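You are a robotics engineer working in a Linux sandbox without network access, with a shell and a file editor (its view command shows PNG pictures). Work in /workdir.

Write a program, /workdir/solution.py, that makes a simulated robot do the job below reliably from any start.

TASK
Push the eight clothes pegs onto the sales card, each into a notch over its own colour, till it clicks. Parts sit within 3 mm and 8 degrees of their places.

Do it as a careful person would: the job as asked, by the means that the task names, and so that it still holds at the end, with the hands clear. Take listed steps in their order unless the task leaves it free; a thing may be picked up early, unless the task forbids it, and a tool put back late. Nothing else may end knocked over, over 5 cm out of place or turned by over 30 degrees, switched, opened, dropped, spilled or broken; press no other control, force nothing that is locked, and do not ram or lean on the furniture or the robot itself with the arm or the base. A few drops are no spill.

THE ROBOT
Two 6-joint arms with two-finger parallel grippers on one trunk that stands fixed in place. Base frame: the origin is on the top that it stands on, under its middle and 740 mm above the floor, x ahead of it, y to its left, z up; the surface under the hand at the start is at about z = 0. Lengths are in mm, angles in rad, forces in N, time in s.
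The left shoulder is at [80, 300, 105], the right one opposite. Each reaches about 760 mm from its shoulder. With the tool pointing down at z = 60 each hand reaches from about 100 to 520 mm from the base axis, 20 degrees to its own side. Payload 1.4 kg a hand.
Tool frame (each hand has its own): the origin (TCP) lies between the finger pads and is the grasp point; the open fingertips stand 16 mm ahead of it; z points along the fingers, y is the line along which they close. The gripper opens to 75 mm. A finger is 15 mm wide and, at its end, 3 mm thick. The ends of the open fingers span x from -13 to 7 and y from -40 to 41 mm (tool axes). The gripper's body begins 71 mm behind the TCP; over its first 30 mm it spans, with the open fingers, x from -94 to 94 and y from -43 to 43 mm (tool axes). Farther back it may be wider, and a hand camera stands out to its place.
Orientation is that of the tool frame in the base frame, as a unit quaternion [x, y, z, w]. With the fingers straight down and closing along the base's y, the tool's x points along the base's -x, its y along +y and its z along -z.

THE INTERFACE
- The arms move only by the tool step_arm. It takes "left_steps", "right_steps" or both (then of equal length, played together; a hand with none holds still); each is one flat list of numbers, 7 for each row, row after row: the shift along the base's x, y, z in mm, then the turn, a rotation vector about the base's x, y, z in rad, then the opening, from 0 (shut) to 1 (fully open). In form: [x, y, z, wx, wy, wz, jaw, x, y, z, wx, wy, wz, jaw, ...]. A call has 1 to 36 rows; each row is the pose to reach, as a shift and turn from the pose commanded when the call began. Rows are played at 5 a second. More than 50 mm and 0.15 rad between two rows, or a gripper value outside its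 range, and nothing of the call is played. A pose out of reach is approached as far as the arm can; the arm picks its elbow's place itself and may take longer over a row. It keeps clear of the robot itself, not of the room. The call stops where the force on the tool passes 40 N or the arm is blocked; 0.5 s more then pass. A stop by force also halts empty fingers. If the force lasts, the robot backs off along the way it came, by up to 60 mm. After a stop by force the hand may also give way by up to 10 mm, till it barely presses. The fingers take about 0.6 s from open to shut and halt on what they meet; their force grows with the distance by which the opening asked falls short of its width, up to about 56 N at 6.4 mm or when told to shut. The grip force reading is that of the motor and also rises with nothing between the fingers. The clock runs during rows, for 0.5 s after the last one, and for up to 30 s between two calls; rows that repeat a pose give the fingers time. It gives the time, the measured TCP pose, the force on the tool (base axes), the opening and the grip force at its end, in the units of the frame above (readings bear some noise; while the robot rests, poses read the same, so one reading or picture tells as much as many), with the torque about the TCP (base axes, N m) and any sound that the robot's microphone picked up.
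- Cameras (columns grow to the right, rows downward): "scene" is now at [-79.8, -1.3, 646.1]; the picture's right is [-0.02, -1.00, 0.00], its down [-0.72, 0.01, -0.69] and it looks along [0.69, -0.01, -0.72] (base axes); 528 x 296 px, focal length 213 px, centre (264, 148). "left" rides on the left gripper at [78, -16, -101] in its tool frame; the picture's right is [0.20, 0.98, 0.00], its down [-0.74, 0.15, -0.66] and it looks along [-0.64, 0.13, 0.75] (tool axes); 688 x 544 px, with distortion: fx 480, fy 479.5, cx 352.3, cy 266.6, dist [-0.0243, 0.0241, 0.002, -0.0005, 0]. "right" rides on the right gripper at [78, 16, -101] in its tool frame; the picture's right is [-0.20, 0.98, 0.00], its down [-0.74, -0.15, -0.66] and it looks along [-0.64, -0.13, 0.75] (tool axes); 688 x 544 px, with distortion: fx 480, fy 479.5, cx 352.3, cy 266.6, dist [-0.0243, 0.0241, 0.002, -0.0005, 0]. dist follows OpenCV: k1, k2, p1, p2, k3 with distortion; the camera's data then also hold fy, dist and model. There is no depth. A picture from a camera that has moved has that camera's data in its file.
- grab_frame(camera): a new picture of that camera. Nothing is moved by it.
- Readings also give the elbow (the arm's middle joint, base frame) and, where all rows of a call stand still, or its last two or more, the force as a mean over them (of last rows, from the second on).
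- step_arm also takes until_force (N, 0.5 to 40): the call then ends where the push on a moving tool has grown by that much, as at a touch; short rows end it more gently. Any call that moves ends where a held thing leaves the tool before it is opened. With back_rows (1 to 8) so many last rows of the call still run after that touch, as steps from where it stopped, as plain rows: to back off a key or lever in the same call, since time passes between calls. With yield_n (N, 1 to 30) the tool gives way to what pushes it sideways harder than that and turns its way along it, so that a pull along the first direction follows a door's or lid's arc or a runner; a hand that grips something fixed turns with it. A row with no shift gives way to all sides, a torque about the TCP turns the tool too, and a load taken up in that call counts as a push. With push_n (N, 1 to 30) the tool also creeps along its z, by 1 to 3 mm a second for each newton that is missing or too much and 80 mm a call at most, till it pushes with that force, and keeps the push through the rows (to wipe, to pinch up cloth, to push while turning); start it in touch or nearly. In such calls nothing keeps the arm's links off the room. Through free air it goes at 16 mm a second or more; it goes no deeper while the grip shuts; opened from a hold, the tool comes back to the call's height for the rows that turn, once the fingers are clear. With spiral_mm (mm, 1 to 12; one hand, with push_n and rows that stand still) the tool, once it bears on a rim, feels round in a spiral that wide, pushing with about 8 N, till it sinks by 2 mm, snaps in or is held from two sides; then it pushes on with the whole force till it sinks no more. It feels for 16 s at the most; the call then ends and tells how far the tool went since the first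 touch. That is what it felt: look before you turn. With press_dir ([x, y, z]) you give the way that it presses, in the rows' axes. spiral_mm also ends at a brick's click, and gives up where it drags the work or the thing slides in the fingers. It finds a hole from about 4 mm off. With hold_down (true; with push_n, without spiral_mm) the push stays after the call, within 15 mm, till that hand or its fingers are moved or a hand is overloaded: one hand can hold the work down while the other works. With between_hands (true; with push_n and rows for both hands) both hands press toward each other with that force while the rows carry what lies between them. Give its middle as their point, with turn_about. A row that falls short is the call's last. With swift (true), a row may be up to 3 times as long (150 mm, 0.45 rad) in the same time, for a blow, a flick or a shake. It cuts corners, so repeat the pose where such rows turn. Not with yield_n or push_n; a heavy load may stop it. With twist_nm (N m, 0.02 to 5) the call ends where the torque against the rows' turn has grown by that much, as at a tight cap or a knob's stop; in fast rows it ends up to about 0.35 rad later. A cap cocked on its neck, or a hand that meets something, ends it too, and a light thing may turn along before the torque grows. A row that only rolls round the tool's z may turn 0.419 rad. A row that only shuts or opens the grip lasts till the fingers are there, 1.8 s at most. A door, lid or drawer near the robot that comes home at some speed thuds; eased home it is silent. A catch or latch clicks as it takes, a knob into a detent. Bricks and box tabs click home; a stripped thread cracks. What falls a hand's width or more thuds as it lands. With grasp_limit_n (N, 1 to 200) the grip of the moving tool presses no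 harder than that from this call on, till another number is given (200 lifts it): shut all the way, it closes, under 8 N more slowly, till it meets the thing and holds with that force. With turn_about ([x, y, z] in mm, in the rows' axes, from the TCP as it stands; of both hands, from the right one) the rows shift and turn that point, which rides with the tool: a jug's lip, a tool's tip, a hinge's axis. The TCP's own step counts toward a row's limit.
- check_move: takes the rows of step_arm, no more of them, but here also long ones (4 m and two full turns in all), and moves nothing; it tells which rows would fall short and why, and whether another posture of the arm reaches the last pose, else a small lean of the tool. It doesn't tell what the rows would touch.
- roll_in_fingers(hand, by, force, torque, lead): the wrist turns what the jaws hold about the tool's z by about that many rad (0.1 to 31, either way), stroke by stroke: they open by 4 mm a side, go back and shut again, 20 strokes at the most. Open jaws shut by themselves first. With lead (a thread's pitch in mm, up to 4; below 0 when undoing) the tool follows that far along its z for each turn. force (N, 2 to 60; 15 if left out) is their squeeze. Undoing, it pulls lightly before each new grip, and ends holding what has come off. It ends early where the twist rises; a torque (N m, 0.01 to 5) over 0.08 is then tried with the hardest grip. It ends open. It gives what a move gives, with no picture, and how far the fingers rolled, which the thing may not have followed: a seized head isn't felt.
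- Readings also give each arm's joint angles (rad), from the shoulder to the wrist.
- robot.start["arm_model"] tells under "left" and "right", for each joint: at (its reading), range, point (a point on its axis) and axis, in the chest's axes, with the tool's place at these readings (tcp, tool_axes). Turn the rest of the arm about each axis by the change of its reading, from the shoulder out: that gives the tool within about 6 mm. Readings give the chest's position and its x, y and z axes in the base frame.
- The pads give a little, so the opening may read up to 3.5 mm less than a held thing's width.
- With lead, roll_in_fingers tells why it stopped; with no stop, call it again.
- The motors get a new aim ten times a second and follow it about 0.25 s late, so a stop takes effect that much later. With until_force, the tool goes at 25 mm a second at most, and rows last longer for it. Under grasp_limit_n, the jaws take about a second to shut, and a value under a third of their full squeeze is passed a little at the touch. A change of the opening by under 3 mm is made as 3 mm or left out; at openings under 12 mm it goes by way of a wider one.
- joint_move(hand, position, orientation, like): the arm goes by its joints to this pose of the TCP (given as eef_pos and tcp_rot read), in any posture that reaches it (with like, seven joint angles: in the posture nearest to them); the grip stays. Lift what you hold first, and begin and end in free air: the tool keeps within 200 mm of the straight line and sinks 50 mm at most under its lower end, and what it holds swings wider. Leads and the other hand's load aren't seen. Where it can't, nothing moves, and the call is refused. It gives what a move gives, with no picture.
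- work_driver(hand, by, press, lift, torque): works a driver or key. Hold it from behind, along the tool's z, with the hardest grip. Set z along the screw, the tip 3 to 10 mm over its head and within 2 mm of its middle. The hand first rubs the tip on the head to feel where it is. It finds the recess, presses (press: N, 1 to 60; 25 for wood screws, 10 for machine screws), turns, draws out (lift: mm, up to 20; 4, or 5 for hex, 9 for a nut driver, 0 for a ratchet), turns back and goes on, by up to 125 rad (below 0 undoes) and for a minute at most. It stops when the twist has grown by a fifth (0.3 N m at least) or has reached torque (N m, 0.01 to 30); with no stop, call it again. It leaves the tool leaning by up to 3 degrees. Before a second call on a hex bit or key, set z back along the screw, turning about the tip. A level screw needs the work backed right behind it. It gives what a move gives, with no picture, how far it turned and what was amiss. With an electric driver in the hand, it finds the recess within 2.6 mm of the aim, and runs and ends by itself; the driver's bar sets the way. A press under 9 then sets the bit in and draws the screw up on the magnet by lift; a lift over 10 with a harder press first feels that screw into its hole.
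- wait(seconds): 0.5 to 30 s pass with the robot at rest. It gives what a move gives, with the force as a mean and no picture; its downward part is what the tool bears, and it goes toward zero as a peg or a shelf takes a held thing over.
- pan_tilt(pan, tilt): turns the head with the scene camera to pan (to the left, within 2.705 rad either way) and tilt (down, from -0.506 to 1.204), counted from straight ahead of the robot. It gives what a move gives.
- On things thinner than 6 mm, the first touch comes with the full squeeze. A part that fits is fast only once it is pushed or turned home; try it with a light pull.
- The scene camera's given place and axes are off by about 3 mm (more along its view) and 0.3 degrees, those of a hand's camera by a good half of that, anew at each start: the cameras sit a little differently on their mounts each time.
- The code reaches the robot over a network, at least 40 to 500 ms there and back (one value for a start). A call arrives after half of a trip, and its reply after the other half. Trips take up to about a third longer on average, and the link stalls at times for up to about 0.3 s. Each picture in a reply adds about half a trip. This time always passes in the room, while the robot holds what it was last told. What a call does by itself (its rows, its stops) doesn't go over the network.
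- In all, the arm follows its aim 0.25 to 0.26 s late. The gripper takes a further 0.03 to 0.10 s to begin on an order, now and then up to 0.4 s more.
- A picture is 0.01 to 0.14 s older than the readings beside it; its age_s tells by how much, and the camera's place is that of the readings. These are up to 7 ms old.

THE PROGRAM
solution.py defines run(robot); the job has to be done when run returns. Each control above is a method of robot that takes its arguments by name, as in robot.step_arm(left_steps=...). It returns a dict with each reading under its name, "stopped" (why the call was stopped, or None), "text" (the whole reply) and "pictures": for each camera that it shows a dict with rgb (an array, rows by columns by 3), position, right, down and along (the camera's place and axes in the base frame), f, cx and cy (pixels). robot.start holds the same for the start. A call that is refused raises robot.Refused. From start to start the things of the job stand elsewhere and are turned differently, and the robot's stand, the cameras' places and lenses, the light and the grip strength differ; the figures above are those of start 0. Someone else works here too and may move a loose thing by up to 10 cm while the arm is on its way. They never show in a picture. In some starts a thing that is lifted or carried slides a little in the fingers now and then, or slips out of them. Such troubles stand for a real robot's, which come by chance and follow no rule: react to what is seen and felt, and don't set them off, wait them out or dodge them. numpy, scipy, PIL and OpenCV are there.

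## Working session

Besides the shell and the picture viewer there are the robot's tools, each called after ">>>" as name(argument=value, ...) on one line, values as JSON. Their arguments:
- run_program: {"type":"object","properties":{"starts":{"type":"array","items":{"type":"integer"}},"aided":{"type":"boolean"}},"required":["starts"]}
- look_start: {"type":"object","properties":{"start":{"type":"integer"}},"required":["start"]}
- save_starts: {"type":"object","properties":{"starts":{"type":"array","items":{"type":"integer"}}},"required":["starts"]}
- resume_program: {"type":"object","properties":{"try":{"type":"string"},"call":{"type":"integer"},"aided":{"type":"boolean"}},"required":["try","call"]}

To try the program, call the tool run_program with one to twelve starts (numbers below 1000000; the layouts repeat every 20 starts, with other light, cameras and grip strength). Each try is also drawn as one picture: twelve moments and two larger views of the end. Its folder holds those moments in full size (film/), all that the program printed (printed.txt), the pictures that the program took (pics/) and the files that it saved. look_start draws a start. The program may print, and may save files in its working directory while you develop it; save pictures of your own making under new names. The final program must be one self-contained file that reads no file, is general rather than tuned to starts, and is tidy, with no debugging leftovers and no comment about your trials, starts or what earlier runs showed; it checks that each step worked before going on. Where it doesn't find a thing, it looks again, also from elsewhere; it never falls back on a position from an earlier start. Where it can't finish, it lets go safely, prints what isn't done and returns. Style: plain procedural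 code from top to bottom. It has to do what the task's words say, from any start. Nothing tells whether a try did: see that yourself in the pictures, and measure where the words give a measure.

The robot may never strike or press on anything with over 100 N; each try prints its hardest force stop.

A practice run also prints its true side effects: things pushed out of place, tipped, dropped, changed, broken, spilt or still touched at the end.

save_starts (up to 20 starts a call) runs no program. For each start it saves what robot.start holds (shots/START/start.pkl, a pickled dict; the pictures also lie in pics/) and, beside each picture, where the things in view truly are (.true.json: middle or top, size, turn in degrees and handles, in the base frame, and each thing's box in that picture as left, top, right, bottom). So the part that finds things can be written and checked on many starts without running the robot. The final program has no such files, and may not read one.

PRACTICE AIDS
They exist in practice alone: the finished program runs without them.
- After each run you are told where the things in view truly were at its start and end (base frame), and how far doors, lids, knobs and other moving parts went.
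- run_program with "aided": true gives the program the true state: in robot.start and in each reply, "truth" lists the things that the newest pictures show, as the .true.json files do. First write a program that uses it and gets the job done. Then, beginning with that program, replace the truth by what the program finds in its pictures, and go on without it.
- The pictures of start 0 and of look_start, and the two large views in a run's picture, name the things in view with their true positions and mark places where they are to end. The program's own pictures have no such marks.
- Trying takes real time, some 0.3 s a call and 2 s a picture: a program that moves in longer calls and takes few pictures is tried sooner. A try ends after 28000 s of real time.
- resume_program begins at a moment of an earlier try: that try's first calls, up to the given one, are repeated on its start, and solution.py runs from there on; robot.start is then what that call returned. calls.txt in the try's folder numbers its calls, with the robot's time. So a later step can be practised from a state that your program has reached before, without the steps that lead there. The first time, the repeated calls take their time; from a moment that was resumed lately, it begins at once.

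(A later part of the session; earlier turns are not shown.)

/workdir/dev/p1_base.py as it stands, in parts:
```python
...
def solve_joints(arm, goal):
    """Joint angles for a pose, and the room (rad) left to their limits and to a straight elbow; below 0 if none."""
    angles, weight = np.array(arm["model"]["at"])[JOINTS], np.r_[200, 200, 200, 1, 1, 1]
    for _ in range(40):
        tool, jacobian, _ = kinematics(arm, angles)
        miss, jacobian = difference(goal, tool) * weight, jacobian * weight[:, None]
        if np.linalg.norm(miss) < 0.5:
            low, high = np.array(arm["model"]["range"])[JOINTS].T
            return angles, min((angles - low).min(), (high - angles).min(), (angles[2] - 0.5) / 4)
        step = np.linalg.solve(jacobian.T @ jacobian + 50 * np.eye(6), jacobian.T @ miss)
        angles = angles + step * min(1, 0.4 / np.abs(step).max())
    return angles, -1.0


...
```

```bash
cd /workdir/dev; cat p4_job.py
```

```text
# ---------------------------------------------------------------- planning

def on_card(card, x, y, z):
    """The pose of an upright peg with its foot at this point of the card's frame."""
    return card["pose"] @ pose([x, y, z])


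def closes_across(grip):
    """Whether the fingers close on the peg's flat sides; else they close on its front and back."""
    return abs(grip[1, 1]) > 0.7


def clearance(grip):
    """How far the hand has to rise from this grip for its fingertips to be clear of the pegs' heads."""
    return PEG_LENGTH + 14 + FINGER_TIP - grip[2, 3]


def carry_path(card, peg, notch, grip):
    """The peg's way: out of its pocket, along behind the other pegs, and round the card's end to face its notch."""
    x, y, _ = apply(np.linalg.inv(card["pose"]), peg["pose"][:3, 3])
    z, end = POCKET_Z + clearance(grip), np.sign(y) * CARD_HALF_LENGTH
    corners = [(x + 26, y, z), (x + 26, 1.4 * end, z), (LANE_X, 1.1 * end, z + 15), (LANE_X, NOTCH_Y[notch], HOVER_Z)]
    return [shifted(peg["pose"], clearance(grip) * UP)] + [on_card(card, *corner) for corner in corners]


def best_grip(arm, card, peg, notch):
    """The grip that takes this peg to this notch most freely: (score, the tool's pose in the peg's frame).

    Each kind of grip has a cost, a lean and a heading. The hand is turned to close on
    the peg's front and back only on its own side of the card, where its camera then stays off the card.
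    """
    own_side = arm["side"] * (peg["pose"][1, 3] - card["pose"][1, 3]) > 0
    headings = {0: 0, -90 * arm["side"]: 0.03} if own_side else {0: 0.04}
    kinds = [(cost + 0.0002 * (lean - 17) ** 2, lean, heading)
             for heading, cost in headings.items() for lean in range(2, 35, 4)]
    best = (-1.0, None)
    for cost, lean, heading in sorted(kinds):
        grip = pose(GRIP_POINT, tool_axes(lean, heading))
        way = [peg["pose"], *carry_path(card, peg, notch, grip)]
        way = [place @ grip for place in way + [on_card(card, 0, NOTCH_Y[notch], z) for z in (HOVER_Z, SEAT_Z)]]
        room = min(0.16, shoulder_gap(arm, way) / 200)
        for tool in way[::-1]:
            if room > 0 and room - cost > best[0]:
                room = min(room, solve_joints(arm, tool)[1])
        if room > 0 and room - cost > best[0]:
            best = (room - cost, grip)
    return best


def choose(arms, card, pegs, notches):
    """Share the pegs of one colour out among its notches; gives peg, arm and grip for the first notch."""
    ways = {}
    for (i, peg), notch in itertools.product(enumerate(pegs), notches):
        ways[i, notch] = max(((*best_grip(arm, card, peg, notch), arm) for arm in arms), key=lambda way: way[0])
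    orders = itertools.permutations(range(len(pegs)), min(len(pegs), len(notches)))
    order = max(orders, key=lambda order: sorted(ways[pair][0] for pair in zip(order, notches)), default=())
    require(order and ways[order[0], notches[0]][1] is not None, "no peg for it is within reach")
    _, grip, arm = ways[order[0], notches[0]]
    return pegs[order[0]], arm, grip


# ---------------------------------------------------------------- the steps of the job

def park(robot, arm):
    """Swing the arm out to its side, clear of the work, the other arm and the head's view."""
    if not arm["parked"]:
        swing(robot, arm, pose([190, 470 * arm["side"], 180], tool_axes(20, 55 * arm["side"])))
        arm["parked"] = True


def survey(robot, bench):
    """Find the card and the pegs that aren't on it, turning the head elsewhere while something is missing."""
    bench["loose"] = []
    for pan, tilt in ((0, 1.0), (0, 0.8), (0.4, 1.1), (-0.4, 1.1), (0, 0.55)):
        robot.pan_tilt(pan=pan, tilt=tilt)
        picture = take_picture(robot, "scene")
        bench["card"] = bench["card"] or find_card(picture)
        for peg in find_pegs(picture, bench["card"]) if bench["card"] else []:
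            if all(np.linalg.norm(peg["pose"][:3, 3] - known["pose"][:3, 3]) > 20 for known in bench["loose"]):
                bench["loose"].append(peg)
        if len(bench["loose"]) + len(bench["placed"]) >= len(NOTCH_Y):
            break


def pick(robot, arm, bench, peg, grip):
    """Take a peg by its head, still in its pocket."""
    width = 2 * (PEG_HALF_THICKNESS if closes_across(grip) else PEG_PROFILE[:, 0].max())
    arm["jaw"] = width + 20
    swing(robot, arm, shifted(peg["pose"] @ grip, (clearance(grip) + 5) * UP))
    for height, reach in ((clearance(grip), 20), (0, 6)):
        goal = shifted(peg["pose"] @ grip, height * UP)
        move(robot, arm, [goal], step=12)
        settle(robot, arm, goal, within=(2, 2, 3))
        near = [other for other in bench["loose"] if np.linalg.norm(other["pose"][:3, 3] - peg["pose"][:3, 3]) < 140]
        seen = look(take_picture(robot, arm["name"]), arm, near, scene(bench), reach)
        require(seen and fits_well(peg), "the hand's camera doesn't show the peg")
        for other in filter(fits_well, near):
            other["cov"] = spread((0.7, 0.7, 1.5), (1.5, 1.5, 0.3))
    settle(robot, arm, peg["pose"] @ grip)
    held = np.linalg.inv(true_pose(arm)) @ peg["pose"]
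    set_jaw(robot, arm, 0)
    note("gripped", grip_width(arm), difference(np.linalg.inv(held), grip))
    require(width - 3.5 < grip_width(arm) < width + 1.5, "the fingers didn't close on the peg")
    arm["held"] = {"colour": peg["colour"], "pose": held, "expected": held}
    bench["loose"] = [other for other in bench["loose"] if other is not peg]


def scene(bench):
    return [bench["card"], *bench["loose"], *bench["placed"].values()]


def carrying(arm, place):
    """The tool's pose that puts the held peg at this place."""
    return place @ np.linalg.inv(arm["held"]["pose"])


def foot_on_card(arm, card):
    """Where the held peg's foot is, in the card's frame."""
    return (np.linalg.inv(card["pose"]) @ true_pose(arm) @ arm["held"]["pose"])[:3, 3]


def look_at_card(picture, arm, bench, reach):
    seen = look(picture, arm, [bench["card"]], scene(bench), reach)
    if seen:
        bench["card"]["cov"] = spread((0.01, 0.15, 0.01), 0.01)
    return seen


def look_with_peg(robot, arm, bench, reach):
    """Look at the held peg and at the card. Tells whether the card was seen."""
    require(grip_width(arm) > PEG_HALF_THICKNESS, "the peg slipped out of the fingers")
    picture = take_picture(robot, arm["name"])
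    check_held(picture, arm)
    return look_at_card(picture, arm, bench, reach)


def line_up(robot, arm, bench, x, y):
    """Bring the held peg over its notch, by what the hand's camera shows of both."""
    place = on_card(bench["card"], x, y, HOVER_Z)
    move(robot, arm, [carrying(arm, place)], step=8)
    for _ in range(3):
        settle(robot, arm, carrying(arm, place))
        look_with_peg(robot, arm, bench, 4)
        miss = foot_on_card(arm, bench["card"]) - [x, y, HOVER_Z]
        note("hover miss", miss)
        if np.abs(miss[:2]).max() < 1.0:
            return
    settle(robot, arm, carrying(arm, place))


def press(robot, arm, card, most):
    """Push the held peg straight down in steps, with most newtons at the end, and take the load off again.

    The joints are springs, so each is told to go beyond its place by what its share of the load needs.
    Gives "clicked", "stuck" (astride the card) or "missed" (on top of the card, or beside it).
    """
    aim = command = read_pose(arm)
    line = foot_on_card(arm, card)

    def push(height, load):
        nonlocal command
        angles = solve_joints(arm, shifted(aim, UP * (height - aim[2, 3])))[0]
        levers = kinematics(arm, angles)[1][5]
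        change = difference(kinematics(arm, angles - load * levers / STIFFNESS)[0], command)
        command = nudged(command, change)
        count = int(max(np.linalg.norm(change[3:]) / 15, np.linalg.norm(change[:3]) / 0.05)) + 2
        play(robot, arm, [change * min(1, (i + 1) / count) for i in range(count + 2)])
        return load + (read_pose(arm)[2, 3] - height) / (levers ** 2 / STIFFNESS).sum()

    give = (kinematics(arm, joint_angles(arm))[1][5] ** 2 / STIFFNESS).sum()      # mm a newton
    load, outcome = 0.0, "missed" if line[2] > NOTCH_Z else "stuck"
    for _ in range(40):
        load = max(0.0, push(read_pose(arm)[2, 3] - np.clip(3 * give, 5, 8), load))
        reading, foot = arm["reading"], foot_on_card(arm, card) + load * FLEX * UP
        felt = reading.get(arm["name"] + "_mean force", reading[arm["name"] + "_force"])[2]
        note("push", foot_on_card(arm, card), round(load, 1), reading.get(arm["name"] + "_mean force"))
        if any(sound in reading.get("heard", "") for sound in ("snap", "click")):
            outcome = "clicked"
        elif load > 6 and SEAT_Z < foot[2] < NOTCH_Z - 7:
            outcome = "stuck"
        blocked = load > 5 and foot[2] > NOTCH_Z - 5
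        if outcome == "clicked" or reading["stopped"] or blocked or max(load, felt - 3) > most or foot[2] < SEAT_Z - 8:
            break
        if load < 8:
            aim = shifted(aim, card["pose"][:3, :3] @ ((line - foot) * [0.6 * (foot[2] > NOTCH_Z), 0.6, 0]))
    if not reading["stopped"]:
        push(read_pose(arm)[2, 3] + load * FLEX, 0)
    note("unload", outcome, foot_on_card(arm, card), arm["reading"][arm["name"] + "_force"])
    return outcome


def put_on_card(robot, arm, bench, notch):
    """From in front of its notch, set the held peg astride the card and push it. Tells whether it clicked.

    A peg that is astride isn't pulled up again, since the card would come out of its holder with it.
    """
    card, y = bench["card"], NOTCH_Y[notch]
    card["cov"] = spread((0.01, 1, 0.01), 0.01)
    if not look_with_peg(robot, arm, bench, 16):
        move(robot, arm, [carrying(arm, on_card(card, LANE_X - 25, y, HOVER_Z))], step=10)
        require(look_with_peg(robot, arm, bench, 20), "the hand's camera doesn't show the card")
    move(robot, arm, [carrying(arm, on_card(card, -20, y, HOVER_Z))], step=10)
    look_with_peg(robot, arm, bench, 4)
    for aside in (1, 3.5, -1.5, 6, -4, 1):
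        line_up(robot, arm, bench, aside, y)
        note("enter", aside)
        outcome = press(robot, arm, card, 26)
        if outcome != "missed":
            break
        move(robot, arm, [shifted(true_pose(arm), UP * (HOVER_Z + 4 - foot_on_card(arm, card)[2]))], step=6)
    require(outcome != "missed", "the peg doesn't go onto the card")
    for along in (0, 3, -3):
        if outcome == "stuck":
            look_with_peg(robot, arm, bench, 6)
            slide = y + along - foot_on_card(arm, card)[1]
            note("* slide", slide)
            move(robot, arm, [shifted(true_pose(arm), card["pose"][:3, 1] * np.clip(slide, -7, 7))], step=2)
            outcome = press(robot, arm, card, 33)
    return outcome == "clicked"


def let_go(robot, arm, card):
    """Open just enough to pass between the neighbours, and draw the fingers up and back."""
    head = max(foot_on_card(arm, card)[2], SEAT_Z) + PEG_LENGTH
    set_jaw(robot, arm, grip_width(arm) + 5.5)
    arm["held"] = None
    above = shifted(true_pose(arm), UP * (head + FINGER_TIP + 8 - true_pose(arm)[2, 3]))
    move(robot, arm, [above], step=6)
    arm["jaw"] = 60
    move(robot, arm, [shifted(above, card["pose"][:3, 0] * LANE_X)], step=15)


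def sits_home(robot, arm, bench, notch):
    """Look whether the peg stands in its place on the card."""
    picture, card, peg = take_picture(robot, arm["name"]), bench["card"], bench["placed"][notch]
    card["cov"] = spread((0.01, 1, 0.01), 0.01)
    look_at_card(picture, arm, bench, 10)
    place = on_card(card, 0, NOTCH_Y[notch], SEAT_Z)
    peg.update(pose=place, cov=spread(1, (0.5, 1, 5)), floor=TEETH_Z)
    mount = np.linalg.inv(read_pose(arm)) @ picture["pose"]
    fit(picture, true_pose(arm), spread(1e-3, 1e-3), mount, [peg], scene(bench) + fingers(arm, true_pose(arm)))
    miss = difference(peg["pose"], place)
    note("seated", peg["seen"], np.degrees(miss[:3]), miss[3:])
    return fits_well(peg) and np.linalg.norm(miss[3:]) < 3


def fill_notch(robot, arms, bench, notch):
    card, colour = bench["card"], bench["card"]["colours"][notch]
    notches = [n for n in range(notch, len(NOTCH_Y)) if card["colours"][n] == colour and n not in bench["placed"]]
    peg, arm, grip = choose(arms, card, [peg for peg in bench["loose"] if peg["colour"] == colour], notches)
    note("=====", notch, arm["name"], peg["pose"][:3, 3], "A" if closes_across(grip) else "B", np.degrees(np.arccos(-grip[2, 2])).round())
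    for other in arms:
        if other is not arm:
            park(robot, other)
    arm["parked"] = False
    if not arm["error"].any():
        swing(robot, arm, on_card(card, LANE_X - 10, NOTCH_Y[notch], HOVER_Z) @ grip)
        require(look_at_card(take_picture(robot, arm["name"]), arm, bench, 24), "the hand's camera doesn't show the card")
    pick(robot, arm, bench, peg, grip)
    lifted, *rest = carry_path(card, peg, notch, grip)
    move(robot, arm, [carrying(arm, lifted)], step=8)
    check_held(take_picture(robot, arm["name"]), arm)
    move(robot, arm, [carrying(arm, place) for place in rest])
    clicked = put_on_card(robot, arm, bench, notch)
    bench["placed"][notch] = dict(peg, pose=on_card(card, 0, NOTCH_Y[notch], SEAT_Z))
    let_go(robot, arm, card)
    home = sits_home(robot, arm, bench, notch)
    if not (clicked and home):
        print("notch", notch, "clicked", clicked, "home", home)


def run(robot):
    arms = [new_arm(robot.start, name) for name in ("left", "right")]
    bench = {"card": None, "loose": [], "placed": {}}
    for arm in arms:
        x, y, z = read_pose(arm)[:3, 3]
        move(robot, arm, [pose([x - 30, y, max(z, 165)], tool_axes(12, 0))])
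        park(robot, arm)
    survey(robot, bench)
    note(bench["card"]["pose"][:3, 3], bench["card"]["colours"], len(bench["loose"]))
    for notch in np.argsort(bench["card"]["colours"], kind="stable"):
        try:
            fill_notch(robot, arms, bench, notch)
        except StepFailed as trouble:
            print("notch", notch, trouble)
            note("FAILED", trouble)
            return
    for arm in arms:
        park(robot, arm)
```

```bash
cd /workdir; ls; ls runs | tail -20; cat dev/wrap.py dev/overlay.py dev/summ.py dev/t_plan.py dev/t_path.py dev/t_opts.py
```

```text
dev
dev_015
pics
runs
shots
solution.py
start0
014_start0
015_start0
015_start10
015_start16
015_start2
016_start0
016_start10
016_start16
016_start2
017_start21
017_start22
017_start23
017_start27
017_start28
017_start29
017_start30
017_start34
018_start22
018_start29
018_start34


# ================================================================ DEV ONLY
import pickle
np.set_printoptions(precision=1, suppress=True, linewidth=250)
DEV = {"n": 0, "log": [], "truth": None, "card": None, "out": open("notes.txt", "w")}
def note(*a):
    print(f"[{DEV['n']}]", *a, file=DEV["out"], flush=True)
class Logged:
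    def __init__(self, robot):
        self.robot, self.start = robot, robot.start
    def __getattr__(self, name):
        f = getattr(self.robot, name)
        def call(**kw):
            r = f(**kw); DEV["n"] += 1
            if r.get("truth"): DEV["truth"] = r["truth"]
            extra = [k for k in r["text"].split("\n") if k and not k.startswith(("left_", "right_", "left joints", "right joints", "time_s", "chest", "head pan", "taken", "stops so far"))]
            if r.get("stopped") or extra: note(name, "STOPPED:", r.get("stopped"), extra)
            return r
        return call
_run, _look, _check_held = run, look, check_held
def true_peg(near):
    T = DEV["truth"]
    if not T: return ""
    c = [t for t in T if t["name"] == "sales card"]
    if c: DEV["card"] = np.array(c[0]["centre"]) * [1, 1, 0]
    ps = [t for t in T if t["name"] == "clothes peg"]
    if not ps or DEV["card"] is None: return ""
    t = min(ps, key=lambda t: np.linalg.norm(np.array(t["centre"]) - DEV["card"] - near))
    return f"true {np.array(t['centre']) - DEV['card']} tilt {t['tilt']} yaw {t['yaw']}"
def keep(what):
    kind, picture, arm, *rest = what
    small = {k: v for k, v in picture.items() if k not in ("rgb", "image", "labels")}
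    small["jpg"] = cv2.imencode(".jpg", np.asarray(picture["rgb"]), [cv2.IMWRITE_JPEG_QUALITY, 97, cv2.IMWRITE_JPEG_SAMPLING_FACTOR, cv2.IMWRITE_JPEG_SAMPLING_FACTOR_444])[1]
    arm = dict(arm, reading={k: v for k, v in arm["reading"].items() if k not in ("pictures", "truth")})
    pickle.dump((small, arm, *rest, DEV["truth"]), open(f"in_{DEV['n']:03d}_{kind}.pkl", "wb"))
def look(picture, arm, things, scene, reach):
    before = true_pose(arm)
    keep(("look", picture, arm, things, scene, reach))
    ok = _look(picture, arm, things, scene, reach)
    tool = true_pose(arm); ch = difference(tool, before)
    DEV["cardpose"] = scene[0]["pose"]
    extra = ""
    held = [dict(arm["held"], pose=tool @ arm["held"]["pose"])] if arm["held"] else []
    if held:
        c = apply(np.linalg.inv(scene[0]["pose"]) @ held[0]["pose"], np.array([0, 0, 36.]))
        extra = f"held centre {c} {true_peg(c)}"
    note("look", arm["name"], ok, [t["seen"] for t in things], np.degrees(ch[:3]), ch[3:], extra)
    cam = tool @ np.linalg.inv(read_pose(arm)) @ picture["pose"]
    im = overlay(picture, cam, things + held, scene + held + fingers(arm, tool))
    cv2.putText(im, str(DEV["n"]), (10, 30), 0, 1, (255, 255, 0), 2)
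    cv2.imwrite(f"ov_{DEV['n']:03d}.jpg", im[..., ::-1])
    return ok
def check_held(picture, arm, *a, **k):
    before = arm["held"]["pose"]
    keep(("held", picture, arm))
    ok = _check_held(picture, arm, *a, **k)
    ch = difference(arm["held"]["pose"], before)
    note("held", ok, arm["held"].get("seen"), np.degrees(ch[:3]), ch[3:])
    return ok
def run(robot):
    if robot.start.get("truth"): DEV["truth"] = robot.start["truth"]; true_peg(np.zeros(3))
    _run(Logged(robot))
def overlay(picture, camera, things, others):
    im=np.asarray(picture['rgb']).copy()
    for t in things:
        e=outline(picture,camera,t,others)
        if not len(e['pixels']): continue
        off,found,_=measure_edges(picture,e,3)
        for p,o,f in zip(e['pixels'],off,found):
            c=(255,255,255) if f and abs(o)<1.5 else (255,0,255)
            cv2.circle(im,(int(round(p[0])),int(round(p[1]))),1,c,-1)
    return np.ascontiguousarray(np.rot90(im,2))
import sys,re,glob
for d in sys.argv[1:]:
    print('##',d)
    cur=None; out=[]
    for l in open(d+'/notes.txt'):
        n=l[1:l.index(']')]; b=l[l.index(']')+2:].strip()
        if b.startswith('====='):
            w=b.split(); cur=[f"[{n}] {w[1]}{w[2][0]} {w[-2]}{float(w[-1]):.0f}"]; out.append(cur); pushes=[]; last=''
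        elif cur is None: continue
        elif b.startswith('look'):
            m=re.search(r'held centre \[(.*?)\] true \[(.*?)\] tilt (\d+)',b)
            if m:
                e=[float(v) for v in m[1].split()]; t=[float(v) for v in m[2].split()]
                last='e(%.1f,%.1f,%.1f)t%s'%(*[a-c for a,c in zip(e,t)],m[3])
            if ' False ' in b[:18]: cur.append('nolook'+re.search(r'\[\((.*?)\)',b)[1].replace(', ','/'))
        elif b.startswith('held False'): cur.append('noheld'+re.search(r'\((.*?)\)',b)[1].replace(', ','/'))
        elif b.startswith('enter'): cur.append(f"{last} x={b.split()[1]}"); pushes=[]
        elif b.startswith('push'): pushes.append(b)
        elif b.startswith('unload'):
            m=re.match(r'push \[(.*?)\] (\S+) (.*)',pushes[-1]); f=m[3].strip('[]').split(',')[-1]
            u=re.match(r'unload (\w+) \[(.*?)\]',b)
            cur.append(f"{u[1].upper()} n{len(pushes)} L{m[2]}/{f.strip()} ({','.join(u[2].split())})"); pushes=[]
        elif b.startswith('seated'):
            m=re.match(r'seated \((.*?)\) \[(.*?)\] \[(.*?)\]',b); cur.append(f"seat{m[1].replace(', ','/')}({','.join(m[3].split())})")
        elif 'STOPPED' in b and "['heard: snap']" not in b: cur.append('!'+b[:230])
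        elif b.startswith(('FAILED','*')): cur.append(b[:200])
    for c in out: print(' '.join(c))
import pickle,json,time,sys
def note(*a):pass
exec(''.join(open(f'/workdir/dev/{n}.py').read() for n in ('p1_base','p2_vision','p3_look','p4_job')))
d=pickle.load(open(f'/workdir/shots/0/start.pkl','rb'))
arms=[new_arm(d,h) for h in ('left','right')]
P=dict(zip((318,276,234,192,-192,-234,-276,-318),(2,3,0,2,1,0,1,3)))
for cx,cy in ((210,-100),(260,50),(260,0),(260,-50),(260,-100),(310,0),(310,-50),(310,-100),(310,-150)):
    t0=time.time()
    card={'pose':pose([cx,cy,0]),'colours':[0,1,2,3,3,2,1,0]}
    pegs=[{'colour':k,'pose':pose([cx-20,cy+y,6]),'y':y} for y,k in P.items()]
    o=[]
    for colour in range(4):
        notches=[n for n in range(8) if card['colours'][n]==colour]
        while notches:
            try: c=choose(arms,card,[p for p in pegs if p['colour']==colour],notches)
            except StepFailed: c=None
            n=notches.pop(0)
            if not c: o.append(f'{n}:NONE');continue
            peg,arm,grip=c; pegs=[p for p in pegs if p is not peg]
            way=[w@grip for w in [peg["pose"], *carry_path(card, peg, n, grip)]+[on_card(card, 0, NOTCH_Y[n], z) for z in (HOVER_Z, SEAT_Z)]]
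            o.append(f"{n}:{arm['name'][0]}{peg['y']}{'A' if closes_across(grip) else 'B'}{np.degrees(np.arccos(-grip[2,2])):.0f}({min(solve_joints(arm,w)[1] for w in way):.2f},e{min(solve_joints(arm,w)[0][2] for w in way):.1f},{shoulder_gap(arm,way):.0f})")
    print(cx,cy,' '.join(o),round(time.time()-t0,1))
import pickle,json,time,sys,glob
def note(*a):pass
exec(''.join(open(f'/workdir/dev/{n}.py').read() for n in ('p1_base','p2_vision','p3_look','p4_job')))
np.set_printoptions(precision=0,suppress=True)
P=dict(zip((318,276,234,192,-192,-234,-276,-318),(2,3,0,2,1,0,1,3)))
log=[]
def follow(robot,arm,path):
    prev=read_pose(arm)
    for t in path:
        d=difference(t,prev); assert np.linalg.norm(d[3:])<50 and np.linalg.norm(d[:3])<0.15,d
        log.extend((tag,arm['name'],nudged(prev,d*s)) for s in (.33,.66,1)); prev=t
    setpose(arm,path[-1])
def setpose(arm,t):
    a=solve_joints(arm,t)[0]; r=dict(arm['reading']); n=arm['name']
    r[n+'_eef_pos']=t[:3,3]; r[n+'_tcp_rot']=Rotation.from_matrix(t[:3,:3]).as_quat(); j=np.zeros(7); j[JOINTS]=a; r[n+'_joint angles']=j; arm['reading']=r
def boxdist(p,lo,hi): return np.linalg.norm(np.maximum(0,np.maximum(lo-p,p-hi)),axis=-1).min()
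HAND=np.array([(x,y,18) for x in (-5,5) for y in (-20,20)]+[(x,y,-71) for x in (-45,0,45) for y in (-45,45)]+[(x,y,-30) for x in (-20,15) for y in (-40,40)]+[(-45,0,-130),(-45,0,-180)])
seen=set()
for s in range(20):
    d=pickle.load(open(f'/workdir/shots/{s}/start.pkl','rb'))
    T=json.load(open(f'/workdir/shots/{s}/pics/000_scene.true.json'))['things']
    c=[t for t in T if t['name']=='sales card'][0]['centre']; lf=[t for t in T if t['name']=='leaflet'][0]
    cx,cy=c[:2]; arms=[new_arm(d,h) for h in ('left','right')]; log.clear()
    card={'pose':pose([cx,cy,0]),'colours':[0,1,2,3,3,2,1,0]}
    pegs=[{'colour':k,'pose':pose([cx-20,cy+y,6]),'y':y} for y,k in P.items()]
    tag='start'
    for arm in arms:
        x,y,z=read_pose(arm)[:3,3]; move(None,arm,[pose([x-30,y,max(z,165)],tool_axes(12,0))]); park(None,arm)
    first=set()
    for colour in range(4):
        notches=[n for n in range(8) if card['colours'][n]==colour]
        while notches:
            peg,arm,grip=choose(arms,card,[p for p in pegs if p['colour']==colour],notches); n=notches.pop(0); pegs=[p for p in pegs if p is not peg]
            tag=f'park{n}'
            for o in arms:
                if o is not arm: park(None,o)
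            arm['parked']=False
            if arm['name'] not in first:
                first.add(arm['name']); tag=f'first{n}'; swing(None,arm,on_card(card,LANE_X-10,NOTCH_Y[n],HOVER_Z)@grip)
            tag=f'topeg{n}'; swing(None,arm,shifted(peg['pose']@grip,(clearance(grip)+5)*UP))
            tag=f'carry{n}'; move(None,arm,[w@grip for w in carry_path(card,peg,n,grip)])
            tag=f'card{n}'; move(None,arm,[on_card(card,0,NOTCH_Y[n],z)@grip for z in (HOVER_Z,SEAT_Z,SEAT_Z+34)]+[on_card(card,LANE_X,NOTCH_Y[n],SEAT_Z+34)@grip])
    tag='end'
    for arm in arms: park(None,arm)
    L=pose([*lf['centre'][:2],0],turn(UP*np.radians(lf['yaw']+90))); Li=np.linalg.inv(L)
    best={}
    def rec(k,v,t):
        if k not in best or v<best[k][0]: best[k]=(round(v),t)
    for t,name,tool in log:
        arm=arms[name=='right']; pts=apply(tool,HAND); cam=apply(tool,arm['camera'])
        q=apply(Li,pts); face=np.array([-265,0,170.])/np.hypot(265,170)
        df=(q-[-96.5,0,0])@face; dy=np.abs(q[:,1])-210; dz=q[:,2]-265
        rec('leaf',np.maximum(np.maximum(df,dy),dz).min(),t)
        if t[:4] not in ('carr','card'):
            rec('card',boxdist(np.r_[pts,[cam-25*UP]],np.array([cx-8,cy-112,0]),np.array([cx+8,cy+112,133])),t)
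            for sg in (1,-1): rec('rack',boxdist(pts,np.array([cx-28,cy+sg*255-70,0]),np.array([cx-12,cy+sg*255+70,78])),t)
        rec('gap',np.linalg.norm(cam-arm['shoulder'])-77,t)
    print(s,cx,cy,best,len(log)//3)
import pickle,json,time,sys
def note(*a):pass
exec(''.join(open(f'/workdir/dev/{n}.py').read() for n in ('p1_base','p2_vision','p3_look','p4_job')))
np.set_printoptions(precision=2,suppress=True,linewidth=200)
d=pickle.load(open(f'/workdir/shots/0/start.pkl','rb'))
arms=[new_arm(d,h) for h in ('left','right')]
low,high=np.array(arms[0]["model"]["range"])[JOINTS].T
def opt(cx,cy,py,n,arm,heading,leans):
    card={'pose':pose([cx,cy,0])}; peg={'pose':pose([cx-20,cy+py,6])}; o=[]
    for lean in leans:
        grip=pose(GRIP_POINT,tool_axes(lean,heading))
        way=[w@grip for w in [peg["pose"], *carry_path(card, peg, n, grip)]+[on_card(card, 0, NOTCH_Y[n], z) for z in (HOVER_Z, SEAT_Z)]]
        A=np.array([solve_joints(arm,w)[0] for w in way]); m=np.minimum(A-low,high-A); i,j=np.unravel_index(m.argmin(),m.shape)
        o.append(f"{lean}: {m.min():.2f}@p{i}j{j} hov{m[-2].min():.2f} el{A[:,2].min():.2f} g{shoulder_gap(arm,way):.0f}")
    print(cx,cy,py,n,arm['name'],heading,' | '.join(o))
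L,R=arms
for cx,cy in ((260,-100),(210,-100)):
    opt(cx,cy,234,7,L,-90,(26,30,34)); opt(cx,cy,234,0,L,0,(14,18,22,26)); opt(cx,cy,234,0,L,-90,(14,18,22))
    opt(cx,cy,-234,7,R,0,(6,10,14,18,22)); opt(cx,cy,-234,7,R,90,(6,10,14,18,22))
opt(310,-150,234,0,L,0,(22,26,30)); opt(310,-100,276,3,L,0,(26,30,34)); opt(310,0,-192,1,R,0,(26,30,34)); opt(310,-150,276,3,L,-90,(22,26,30))
```

View /workdir/start0/pics/000_scene.png

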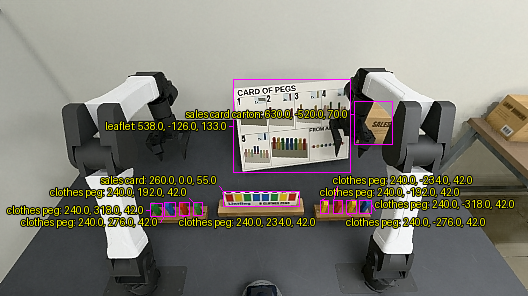

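```bash
cd /workdir/dev; python3 t_plan.py; python3 t_path.py; cd ..; python3 dev/summ.py runs/018_start34 runs/018_start29 | sed 's/CLICKED/C/g; s/ nolook[0-9/]*/ -/g'
```

```text
210 -100 0:r-234B10(0.08,e1.3,50) 7:r234A26(0.10,e0.9,68) 1:r-276B6(0.08,e1.4,55) 6:r-192B14(0.11,e1.9,45) 2:l318B18(0.17,e1.2,26) 5:r192A22(0.12,e1.2,119) 3:r-318A10(0.09,e1.6,22) 4:l276B22(0.11,e0.9,22) 3.5
260 50 0:l234B18(0.19,e1.7,75) 7:r-234A18(0.16,e1.5,71) 1:r-276B34(0.17,e1.2,74) 6:r-192A22(0.18,e1.4,107) 2:l192A14(0.15,e1.6,28) 5:l318B14(0.13,e1.3,80) 3:l276B14(0.16,e1.5,80) 4:r-318B18(0.16,e1.1,88) 3.1
260 0 0:l234A14(0.15,e1.6,34) 7:r-234A14(0.15,e1.6,34) 1:r-276B26(0.18,e1.2,76) 6:r-192A18(0.18,e1.5,64) 2:l318B14(0.17,e1.4,95) 5:l192B18(0.16,e1.1,71) 3:l276B18(0.22,e1.4,89) 4:r-318B14(0.17,e1.3,95) 2.6
260 -50 0:l234A18(0.16,e1.5,71) 7:r-234B18(0.19,e1.7,74) 1:r-192B18(0.19,e1.2,74) 6:r-276B14(0.16,e1.6,79) 2:l192A26(0.18,e1.3,104) 5:l318B26(0.14,e1.1,90) 3:l276B18(0.16,e1.1,75) 4:r-318B14(0.13,e1.5,79) 3.0
260 -100 0:l234A22(0.15,e1.3,114) 7:r-234B18(0.11,e1.8,75) 1:r-192B18(0.19,e1.5,75) 6:r-276A10(0.12,e1.7,24) 2:l318B22(0.16,e1.1,72) 5:r192A26(0.16,e1.1,126) 3:l276B26(0.15,e1.1,69) 4:r-318A18(0.19,e1.7,34) 3.2
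310 0 0:l234A18(0.23,e1.5,61) 7:r-234A18(0.23,e1.5,61) 1:r-192B30(0.15,e1.1,113) 6:r-276A18(0.21,e1.4,40) 2:l318A18(0.19,e1.3,34) 5:l192A30(0.15,e1.1,78) 3:l276A22(0.19,e1.2,34) 4:r-318A18(0.14,e1.2,33) 2.6
310 -50 0:l234A18(0.19,e1.3,95) 7:r-234A18(0.25,e1.6,38) 1:r-192A26(0.16,e1.2,46) 6:r-276A18(0.24,e1.6,34) 2:l318A22(0.16,e1.1,38) 5:l192B34(0.15,e1.1,120) 3:l276A30(0.16,e1.1,52) 4:r-318A18(0.21,e1.4,44) 2.8
310 -100 0:l234A22(0.16,e1.2,133) 7:r-234A18(0.26,e1.7,34) 1:r-192A18(0.18,e1.3,36) 6:r-276A18(0.26,e1.7,48) 2:l318B30(0.16,e1.2,120) 5:r192A30(0.14,e1.1,142) 3:l276B34(0.16,e1.1,117) 4:r-318A18(0.24,e1.5,73) 3.0
310 -150 0:l234B30(0.17,e1.2,140) 7:r-234A18(0.26,e1.8,51) 1:r-192A18(0.22,e1.5,36) 6:r-276A18(0.26,e1.7,51) 2:l318B34(0.13,e1.0,117) 5:r192A18(0.17,e1.2,122) 3:r276A34(0.09,e0.9,142) 4:r-318A18(0.26,e1.7,51) 2.9
0 260.0 0.0 {'leaf': (109, 'start'), 'card': (22, 'end'), 'rack': (18, 'topeg0'), 'gap': (55, 'carry7')} 511
1 310.0 0.0 {'leaf': (75, 'start'), 'card': (22, 'topeg6'), 'rack': (18, 'topeg0'), 'gap': (51, 'carry3')} 466
2 210.0 -100.0 {'leaf': (63, 'start'), 'card': (10, 'topeg5'), 'rack': (18, 'topeg5'), 'gap': (22, 'carry3')} 581
3 310.0 -50.0 {'leaf': (146, 'carry5'), 'card': (22, 'topeg3'), 'rack': (18, 'topeg0'), 'gap': (53, 'carry6')} 465
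4 310.0 -50.0 {'leaf': (99, 'start'), 'card': (22, 'topeg3'), 'rack': (18, 'topeg0'), 'gap': (53, 'carry6')} 465
5 310.0 0.0 {'leaf': (91, 'start'), 'card': (22, 'topeg6'), 'rack': (18, 'topeg0'), 'gap': (52, 'carry4')} 466
6 260.0 -50.0 {'leaf': (86, 'start'), 'card': (21, 'topeg1'), 'rack': (18, 'topeg0'), 'gap': (74, 'carry7')} 521
7 260.0 0.0 {'leaf': (60, 'carry4'), 'card': (22, 'end'), 'rack': (18, 'topeg0'), 'gap': (55, 'carry7')} 511
8 310.0 -100.0 {'leaf': (86, 'start'), 'card': (14, 'topeg5'), 'rack': (18, 'topeg0'), 'gap': (53, 'carry7')} 549
9 210.0 -100.0 {'leaf': (41, 'start'), 'card': (10, 'topeg5'), 'rack': (18, 'topeg5'), 'gap': (16, 'carry4')} 593
10 310.0 -150.0 {'leaf': (143, 'carry2'), 'card': (16, 'topeg5'), 'rack': (18, 'topeg7'), 'gap': (51, 'carry7')} 498
11 310.0 0.0 {'leaf': (90, 'start'), 'card': (22, 'topeg6'), 'rack': (18, 'topeg0'), 'gap': (51, 'carry3')} 466
12 310.0 -50.0 {'leaf': (131, 'start'), 'card': (22, 'topeg3'), 'rack': (18, 'topeg0'), 'gap': (53, 'carry6')} 465
13 310.0 -50.0 {'leaf': (99, 'start'), 'card': (22, 'topeg3'), 'rack': (18, 'topeg0'), 'gap': (53, 'carry6')} 465
14 260.0 -100.0 {'leaf': (68, 'start'), 'card': (12, 'topeg5'), 'rack': (18, 'topeg6'), 'gap': (34, 'carry4')} 578
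15 310.0 -100.0 {'leaf': (70, 'start'), 'card': (14, 'topeg5'), 'rack': (18, 'topeg0'), 'gap': (54, 'carry7')} 549
16 260.0 50.0 {'leaf': (75, 'start'), 'card': (21, 'park7'), 'rack': (18, 'topeg7'), 'gap': (51, 'carry2')} 533
17 310.0 -100.0 {'leaf': (83, 'start'), 'card': (14, 'topeg5'), 'rack': (18, 'topeg0'), 'gap': (53, 'carry7')} 549
18 260.0 -100.0 {'leaf': (92, 'start'), 'card': (12, 'topeg5'), 'rack': (18, 'topeg0'), 'gap': (34, 'carry4')} 578
19 310.0 -50.0 {'leaf': (101, 'start'), 'card': (22, 'topeg3'), 'rack': (18, 'topeg0'), 'gap': (53, 'carry6')} 465
## runs/018_start34
[6] 0r B14 e(-0.5,-1.6,2.0)t1 x=1 STUCK n16 L26.6/25.87 (0.3,96.3,69.2) * slide -0.13955178749658614 !step_arm STOPPED: stopped in row 4 (right hand): the force on the tool passed its limit at 44 N (the readings are from after the stop); the commanded pose is now the measured one ['heard: snap', 'stopped in row 4 (right hand): the C n10 L26.9/25.76 (-0.4,94.1,60.2) seat39/39(0.,0.6,-0.6)
[57] 7l B34 - - !step_arm STOPPED: None ["left hand out of reach, approached as far as the arm can: row 2 (row 2: the arm can't take that pose from this posture; short by 7.0 mm and 0.0 rad)"] !step_arm STOPPED: None ["left hand out of reach, approached as far as the arm can: row 1 (row 1: the arm can't take that pose from this posture; short by 5.0 mm and 0.0 rad)"] !step_arm STOPPED: None ["left hand out of reach, approached as far as the arm can: row 1 (row 1: the arm can't take that pose from this posture; short by 4.0 mm and 0.0 rad)"] !step_arm STOPPED: None ["left hand out of reach, approached as far as the arm can: row 1 (row 1: the arm can't take that pose from this posture; short by 4.0 mm and 0.0 rad)"] !step_arm STOPPED: None ["left hand out of reach, approached as far as the arm can: row 1 (row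 1: the arm can't take that pose from this posture; short by 6.0 mm and 0.017 rad)"] FAILED the hand didn't get to its place
## runs/018_start29
[6] 0r B10 - e(-0.4,0.1,0.3)t0 x=1 C n12 L11.4/11.71 (-0.5,94.,61.9) seat35/35(0.1,0.1,-0.5)
[45] 7l B30 - e(-0.7,0.4,0.5)t0 x=1 C n14 L14.0/14.48 (-0.8,-95.2,61.3) seat40/41(0.,-0.4,0.2)
[82] 1r B6 - e(-2.7,0.3,-0.9)t1 x=1 C n15 L15.7/16.69 (-0.6,66.5,60.9) seat32/33(0.1,-0.2,0.)
[121] 6r B14 - - - e(-3.0,0.3,0.5)t2 x=1 C n14 L16.6/15.77 (-0.7,-66.8,62.4) seat38/38(0.1,0.5,0.1)
[162] 2l B18 - e(-2.6,-0.4,-1.1)t2 x=1 C n15 L23.7/23.61 (0.,40.8,59.5) seat31/34(0.2,-0.3,-0.9)
[198] 5l B26 - e(-1.7,0.4,-0.6)t2 x=1 C n14 L15.2/16.15 (-0.,-40.5,62.) seat37/40(0.1,-0.3,-0.4)
[232] 3l B18 - e(-2.5,-0.4,-1.1)t2 x=1 C n11 L15.2/17.11 (-0.9,14.,60.1) seat29/31(0.2,-0.,-0.5)
[264] 4r A14 e(-0.5,0.2,-1.9)t1 x=1 C n15 L14.4/14.67 (0.6,-14.,59.2) seat37/51(0.,-0.4,0.3)
```

```bash
cd /workdir/dev; sed -i 's|(angles\[2\] - 0.5) / 4|(angles[2] - 0.5) / 3|' p1_base.py; python3 t_plan.py; sed -i 's|(angles\[2\] - 0.5) / 3|(angles[2] - 0.55) / 2.5|' p1_base.py; python3 t_plan.py
```

```text
210 -100 0:r-234B10(0.08,e1.3,50) 7:r234A22(0.10,e0.8,73) 1:r-276B6(0.08,e1.4,55) 6:r-192B14(0.11,e1.9,45) 2:l318B18(0.23,e1.2,26) 5:l192B30(0.18,e1.0,53) 3:r-318A10(0.09,e1.6,22) 4:l276B22(0.15,e0.9,22) 3.4
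260 50 0:l234B18(0.19,e1.7,75) 7:r-234A18(0.16,e1.5,71) 1:r-276B30(0.18,e1.0,73) 6:r-192A22(0.18,e1.4,107) 2:l192A14(0.15,e1.6,28) 5:l318B14(0.13,e1.3,80) 3:l276B14(0.16,e1.5,80) 4:r-318B18(0.20,e1.1,88) 2.9
260 0 0:l234A14(0.15,e1.6,34) 7:r-234A14(0.15,e1.6,34) 1:r-276B22(0.19,e1.1,82) 6:r-192A18(0.18,e1.5,64) 2:l318B14(0.17,e1.4,95) 5:l192B18(0.20,e1.1,71) 3:l276B18(0.22,e1.4,89) 4:r-318B14(0.17,e1.3,95) 2.4
260 -50 0:l234A18(0.16,e1.5,71) 7:r-234B18(0.19,e1.7,74) 1:r-192B18(0.23,e1.2,74) 6:r-276B14(0.16,e1.6,79) 2:l192A26(0.18,e1.3,104) 5:l318B26(0.19,e1.1,90) 3:l276B18(0.20,e1.1,75) 4:r-318B14(0.13,e1.5,79) 2.9
260 -100 0:l234A22(0.15,e1.3,114) 7:r-234B18(0.11,e1.8,75) 1:r-192B18(0.19,e1.5,75) 6:r-276A10(0.12,e1.7,24) 2:l318B18(0.16,e1.0,73) 5:r192A18(0.17,e1.0,135) 3:l276B22(0.15,e1.0,70) 4:r-318A18(0.19,e1.7,34) 2.9
310 0 0:l234A18(0.23,e1.5,61) 7:r-234A18(0.23,e1.5,61) 1:r-192B26(0.16,e1.0,117) 6:r-276A18(0.21,e1.4,40) 2:l318A18(0.19,e1.3,34) 5:l192A26(0.15,e1.0,81) 3:l276A22(0.20,e1.2,34) 4:r-318A18(0.14,e1.2,33) 2.4
310 -50 0:l234A18(0.19,e1.3,95) 7:r-234A18(0.25,e1.6,38) 1:r-192A26(0.20,e1.2,46) 6:r-276A18(0.24,e1.6,34) 2:l318A22(0.16,e1.1,38) 5:l192B30(0.16,e1.0,121) 3:l276A26(0.16,e1.0,56) 4:r-318A18(0.21,e1.4,44) 2.7
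310 -100 0:l234A22(0.17,e1.2,133) 7:r-234A18(0.26,e1.7,34) 1:r-192A18(0.18,e1.3,36) 6:r-276A18(0.26,e1.7,48) 2:l318A30(0.16,e1.0,58) 5:r192A26(0.16,e1.0,147) 3:l276B30(0.17,e1.0,117) 4:r-318A18(0.24,e1.5,73) 2.8
310 -150 0:l234A30(0.17,e1.0,173) 7:r-234A18(0.26,e1.8,51) 1:r-192A18(0.22,e1.5,36) 6:r-276A18(0.26,e1.7,51) 2:l318B34(0.17,e1.0,117) 5:r192A18(0.23,e1.2,122) 3:r276A34(0.12,e0.9,142) 4:r-318A18(0.26,e1.7,51) 2.8
210 -100 0:r-234B10(0.08,e1.3,50) 7:r234A22(0.10,e0.8,73) 1:r-276B6(0.08,e1.4,55) 6:r-192B14(0.11,e1.9,45) 2:l318B18(0.23,e1.2,26) 5:l192B30(0.20,e1.0,53) 3:r-318A10(0.09,e1.6,22) 4:l276B22(0.16,e0.9,22) 3.4
260 50 0:l234B18(0.19,e1.7,75) 7:r-234A18(0.16,e1.5,71) 1:r-276B30(0.19,e1.0,73) 6:r-192A22(0.18,e1.4,107) 2:l192A14(0.15,e1.6,28) 5:l318B14(0.13,e1.3,80) 3:l276B14(0.16,e1.5,80) 4:r-318B18(0.20,e1.1,88) 2.9
260 0 0:l234A14(0.15,e1.6,34) 7:r-234A14(0.15,e1.6,34) 1:r-276B22(0.20,e1.1,82) 6:r-192A18(0.18,e1.5,64) 2:l318B14(0.17,e1.4,95) 5:l192B18(0.20,e1.1,71) 3:l276B18(0.22,e1.4,89) 4:r-318B14(0.17,e1.3,95) 2.3
260 -50 0:l234A18(0.16,e1.5,71) 7:r-234B18(0.19,e1.7,74) 1:r-192B18(0.23,e1.2,74) 6:r-276B14(0.16,e1.6,79) 2:l192A26(0.18,e1.3,104) 5:l318B22(0.15,e0.9,89) 3:l276B18(0.20,e1.1,75) 4:r-318B14(0.13,e1.5,79) 2.9
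260 -100 0:l234A22(0.15,e1.3,114) 7:r-234B18(0.11,e1.8,75) 1:r-192B18(0.19,e1.5,75) 6:r-276A10(0.12,e1.7,24) 2:l318B18(0.16,e1.0,73) 5:r192A18(0.19,e1.0,135) 3:l276B22(0.16,e1.0,70) 4:r-318A18(0.19,e1.7,34) 3.0
310 0 0:l234A18(0.23,e1.5,61) 7:r-234A18(0.23,e1.5,61) 1:r-192B26(0.17,e1.0,117) 6:r-276A18(0.21,e1.4,40) 2:l318A18(0.19,e1.3,34) 5:l192A26(0.15,e1.0,81) 3:l276A22(0.20,e1.2,34) 4:r-318A18(0.14,e1.2,33) 2.4
310 -50 0:l234A18(0.19,e1.3,95) 7:r-234A18(0.25,e1.6,38) 1:r-192A26(0.20,e1.2,46) 6:r-276A18(0.24,e1.6,34) 2:l318A22(0.16,e1.1,38) 5:l192B30(0.17,e1.0,121) 3:l276A26(0.16,e1.0,56) 4:r-318A18(0.21,e1.4,44) 2.6
310 -100 0:l234A22(0.17,e1.2,133) 7:r-234A18(0.26,e1.7,34) 1:r-192A18(0.18,e1.3,36) 6:r-276A18(0.26,e1.7,48) 2:l318A30(0.16,e1.0,58) 5:r192A26(0.18,e1.0,147) 3:l276B30(0.18,e1.0,117) 4:r-318A18(0.24,e1.5,73) 2.8
310 -150 0:l234A30(0.17,e1.0,173) 7:r-234A18(0.26,e1.8,51) 1:r-192A18(0.22,e1.5,36) 6:r-276A18(0.26,e1.7,51) 2:l318B34(0.18,e1.0,117) 5:r192A18(0.25,e1.2,122) 3:r276A34(0.12,e0.9,142) 4:r-318A18(0.26,e1.7,51) 2.8
```

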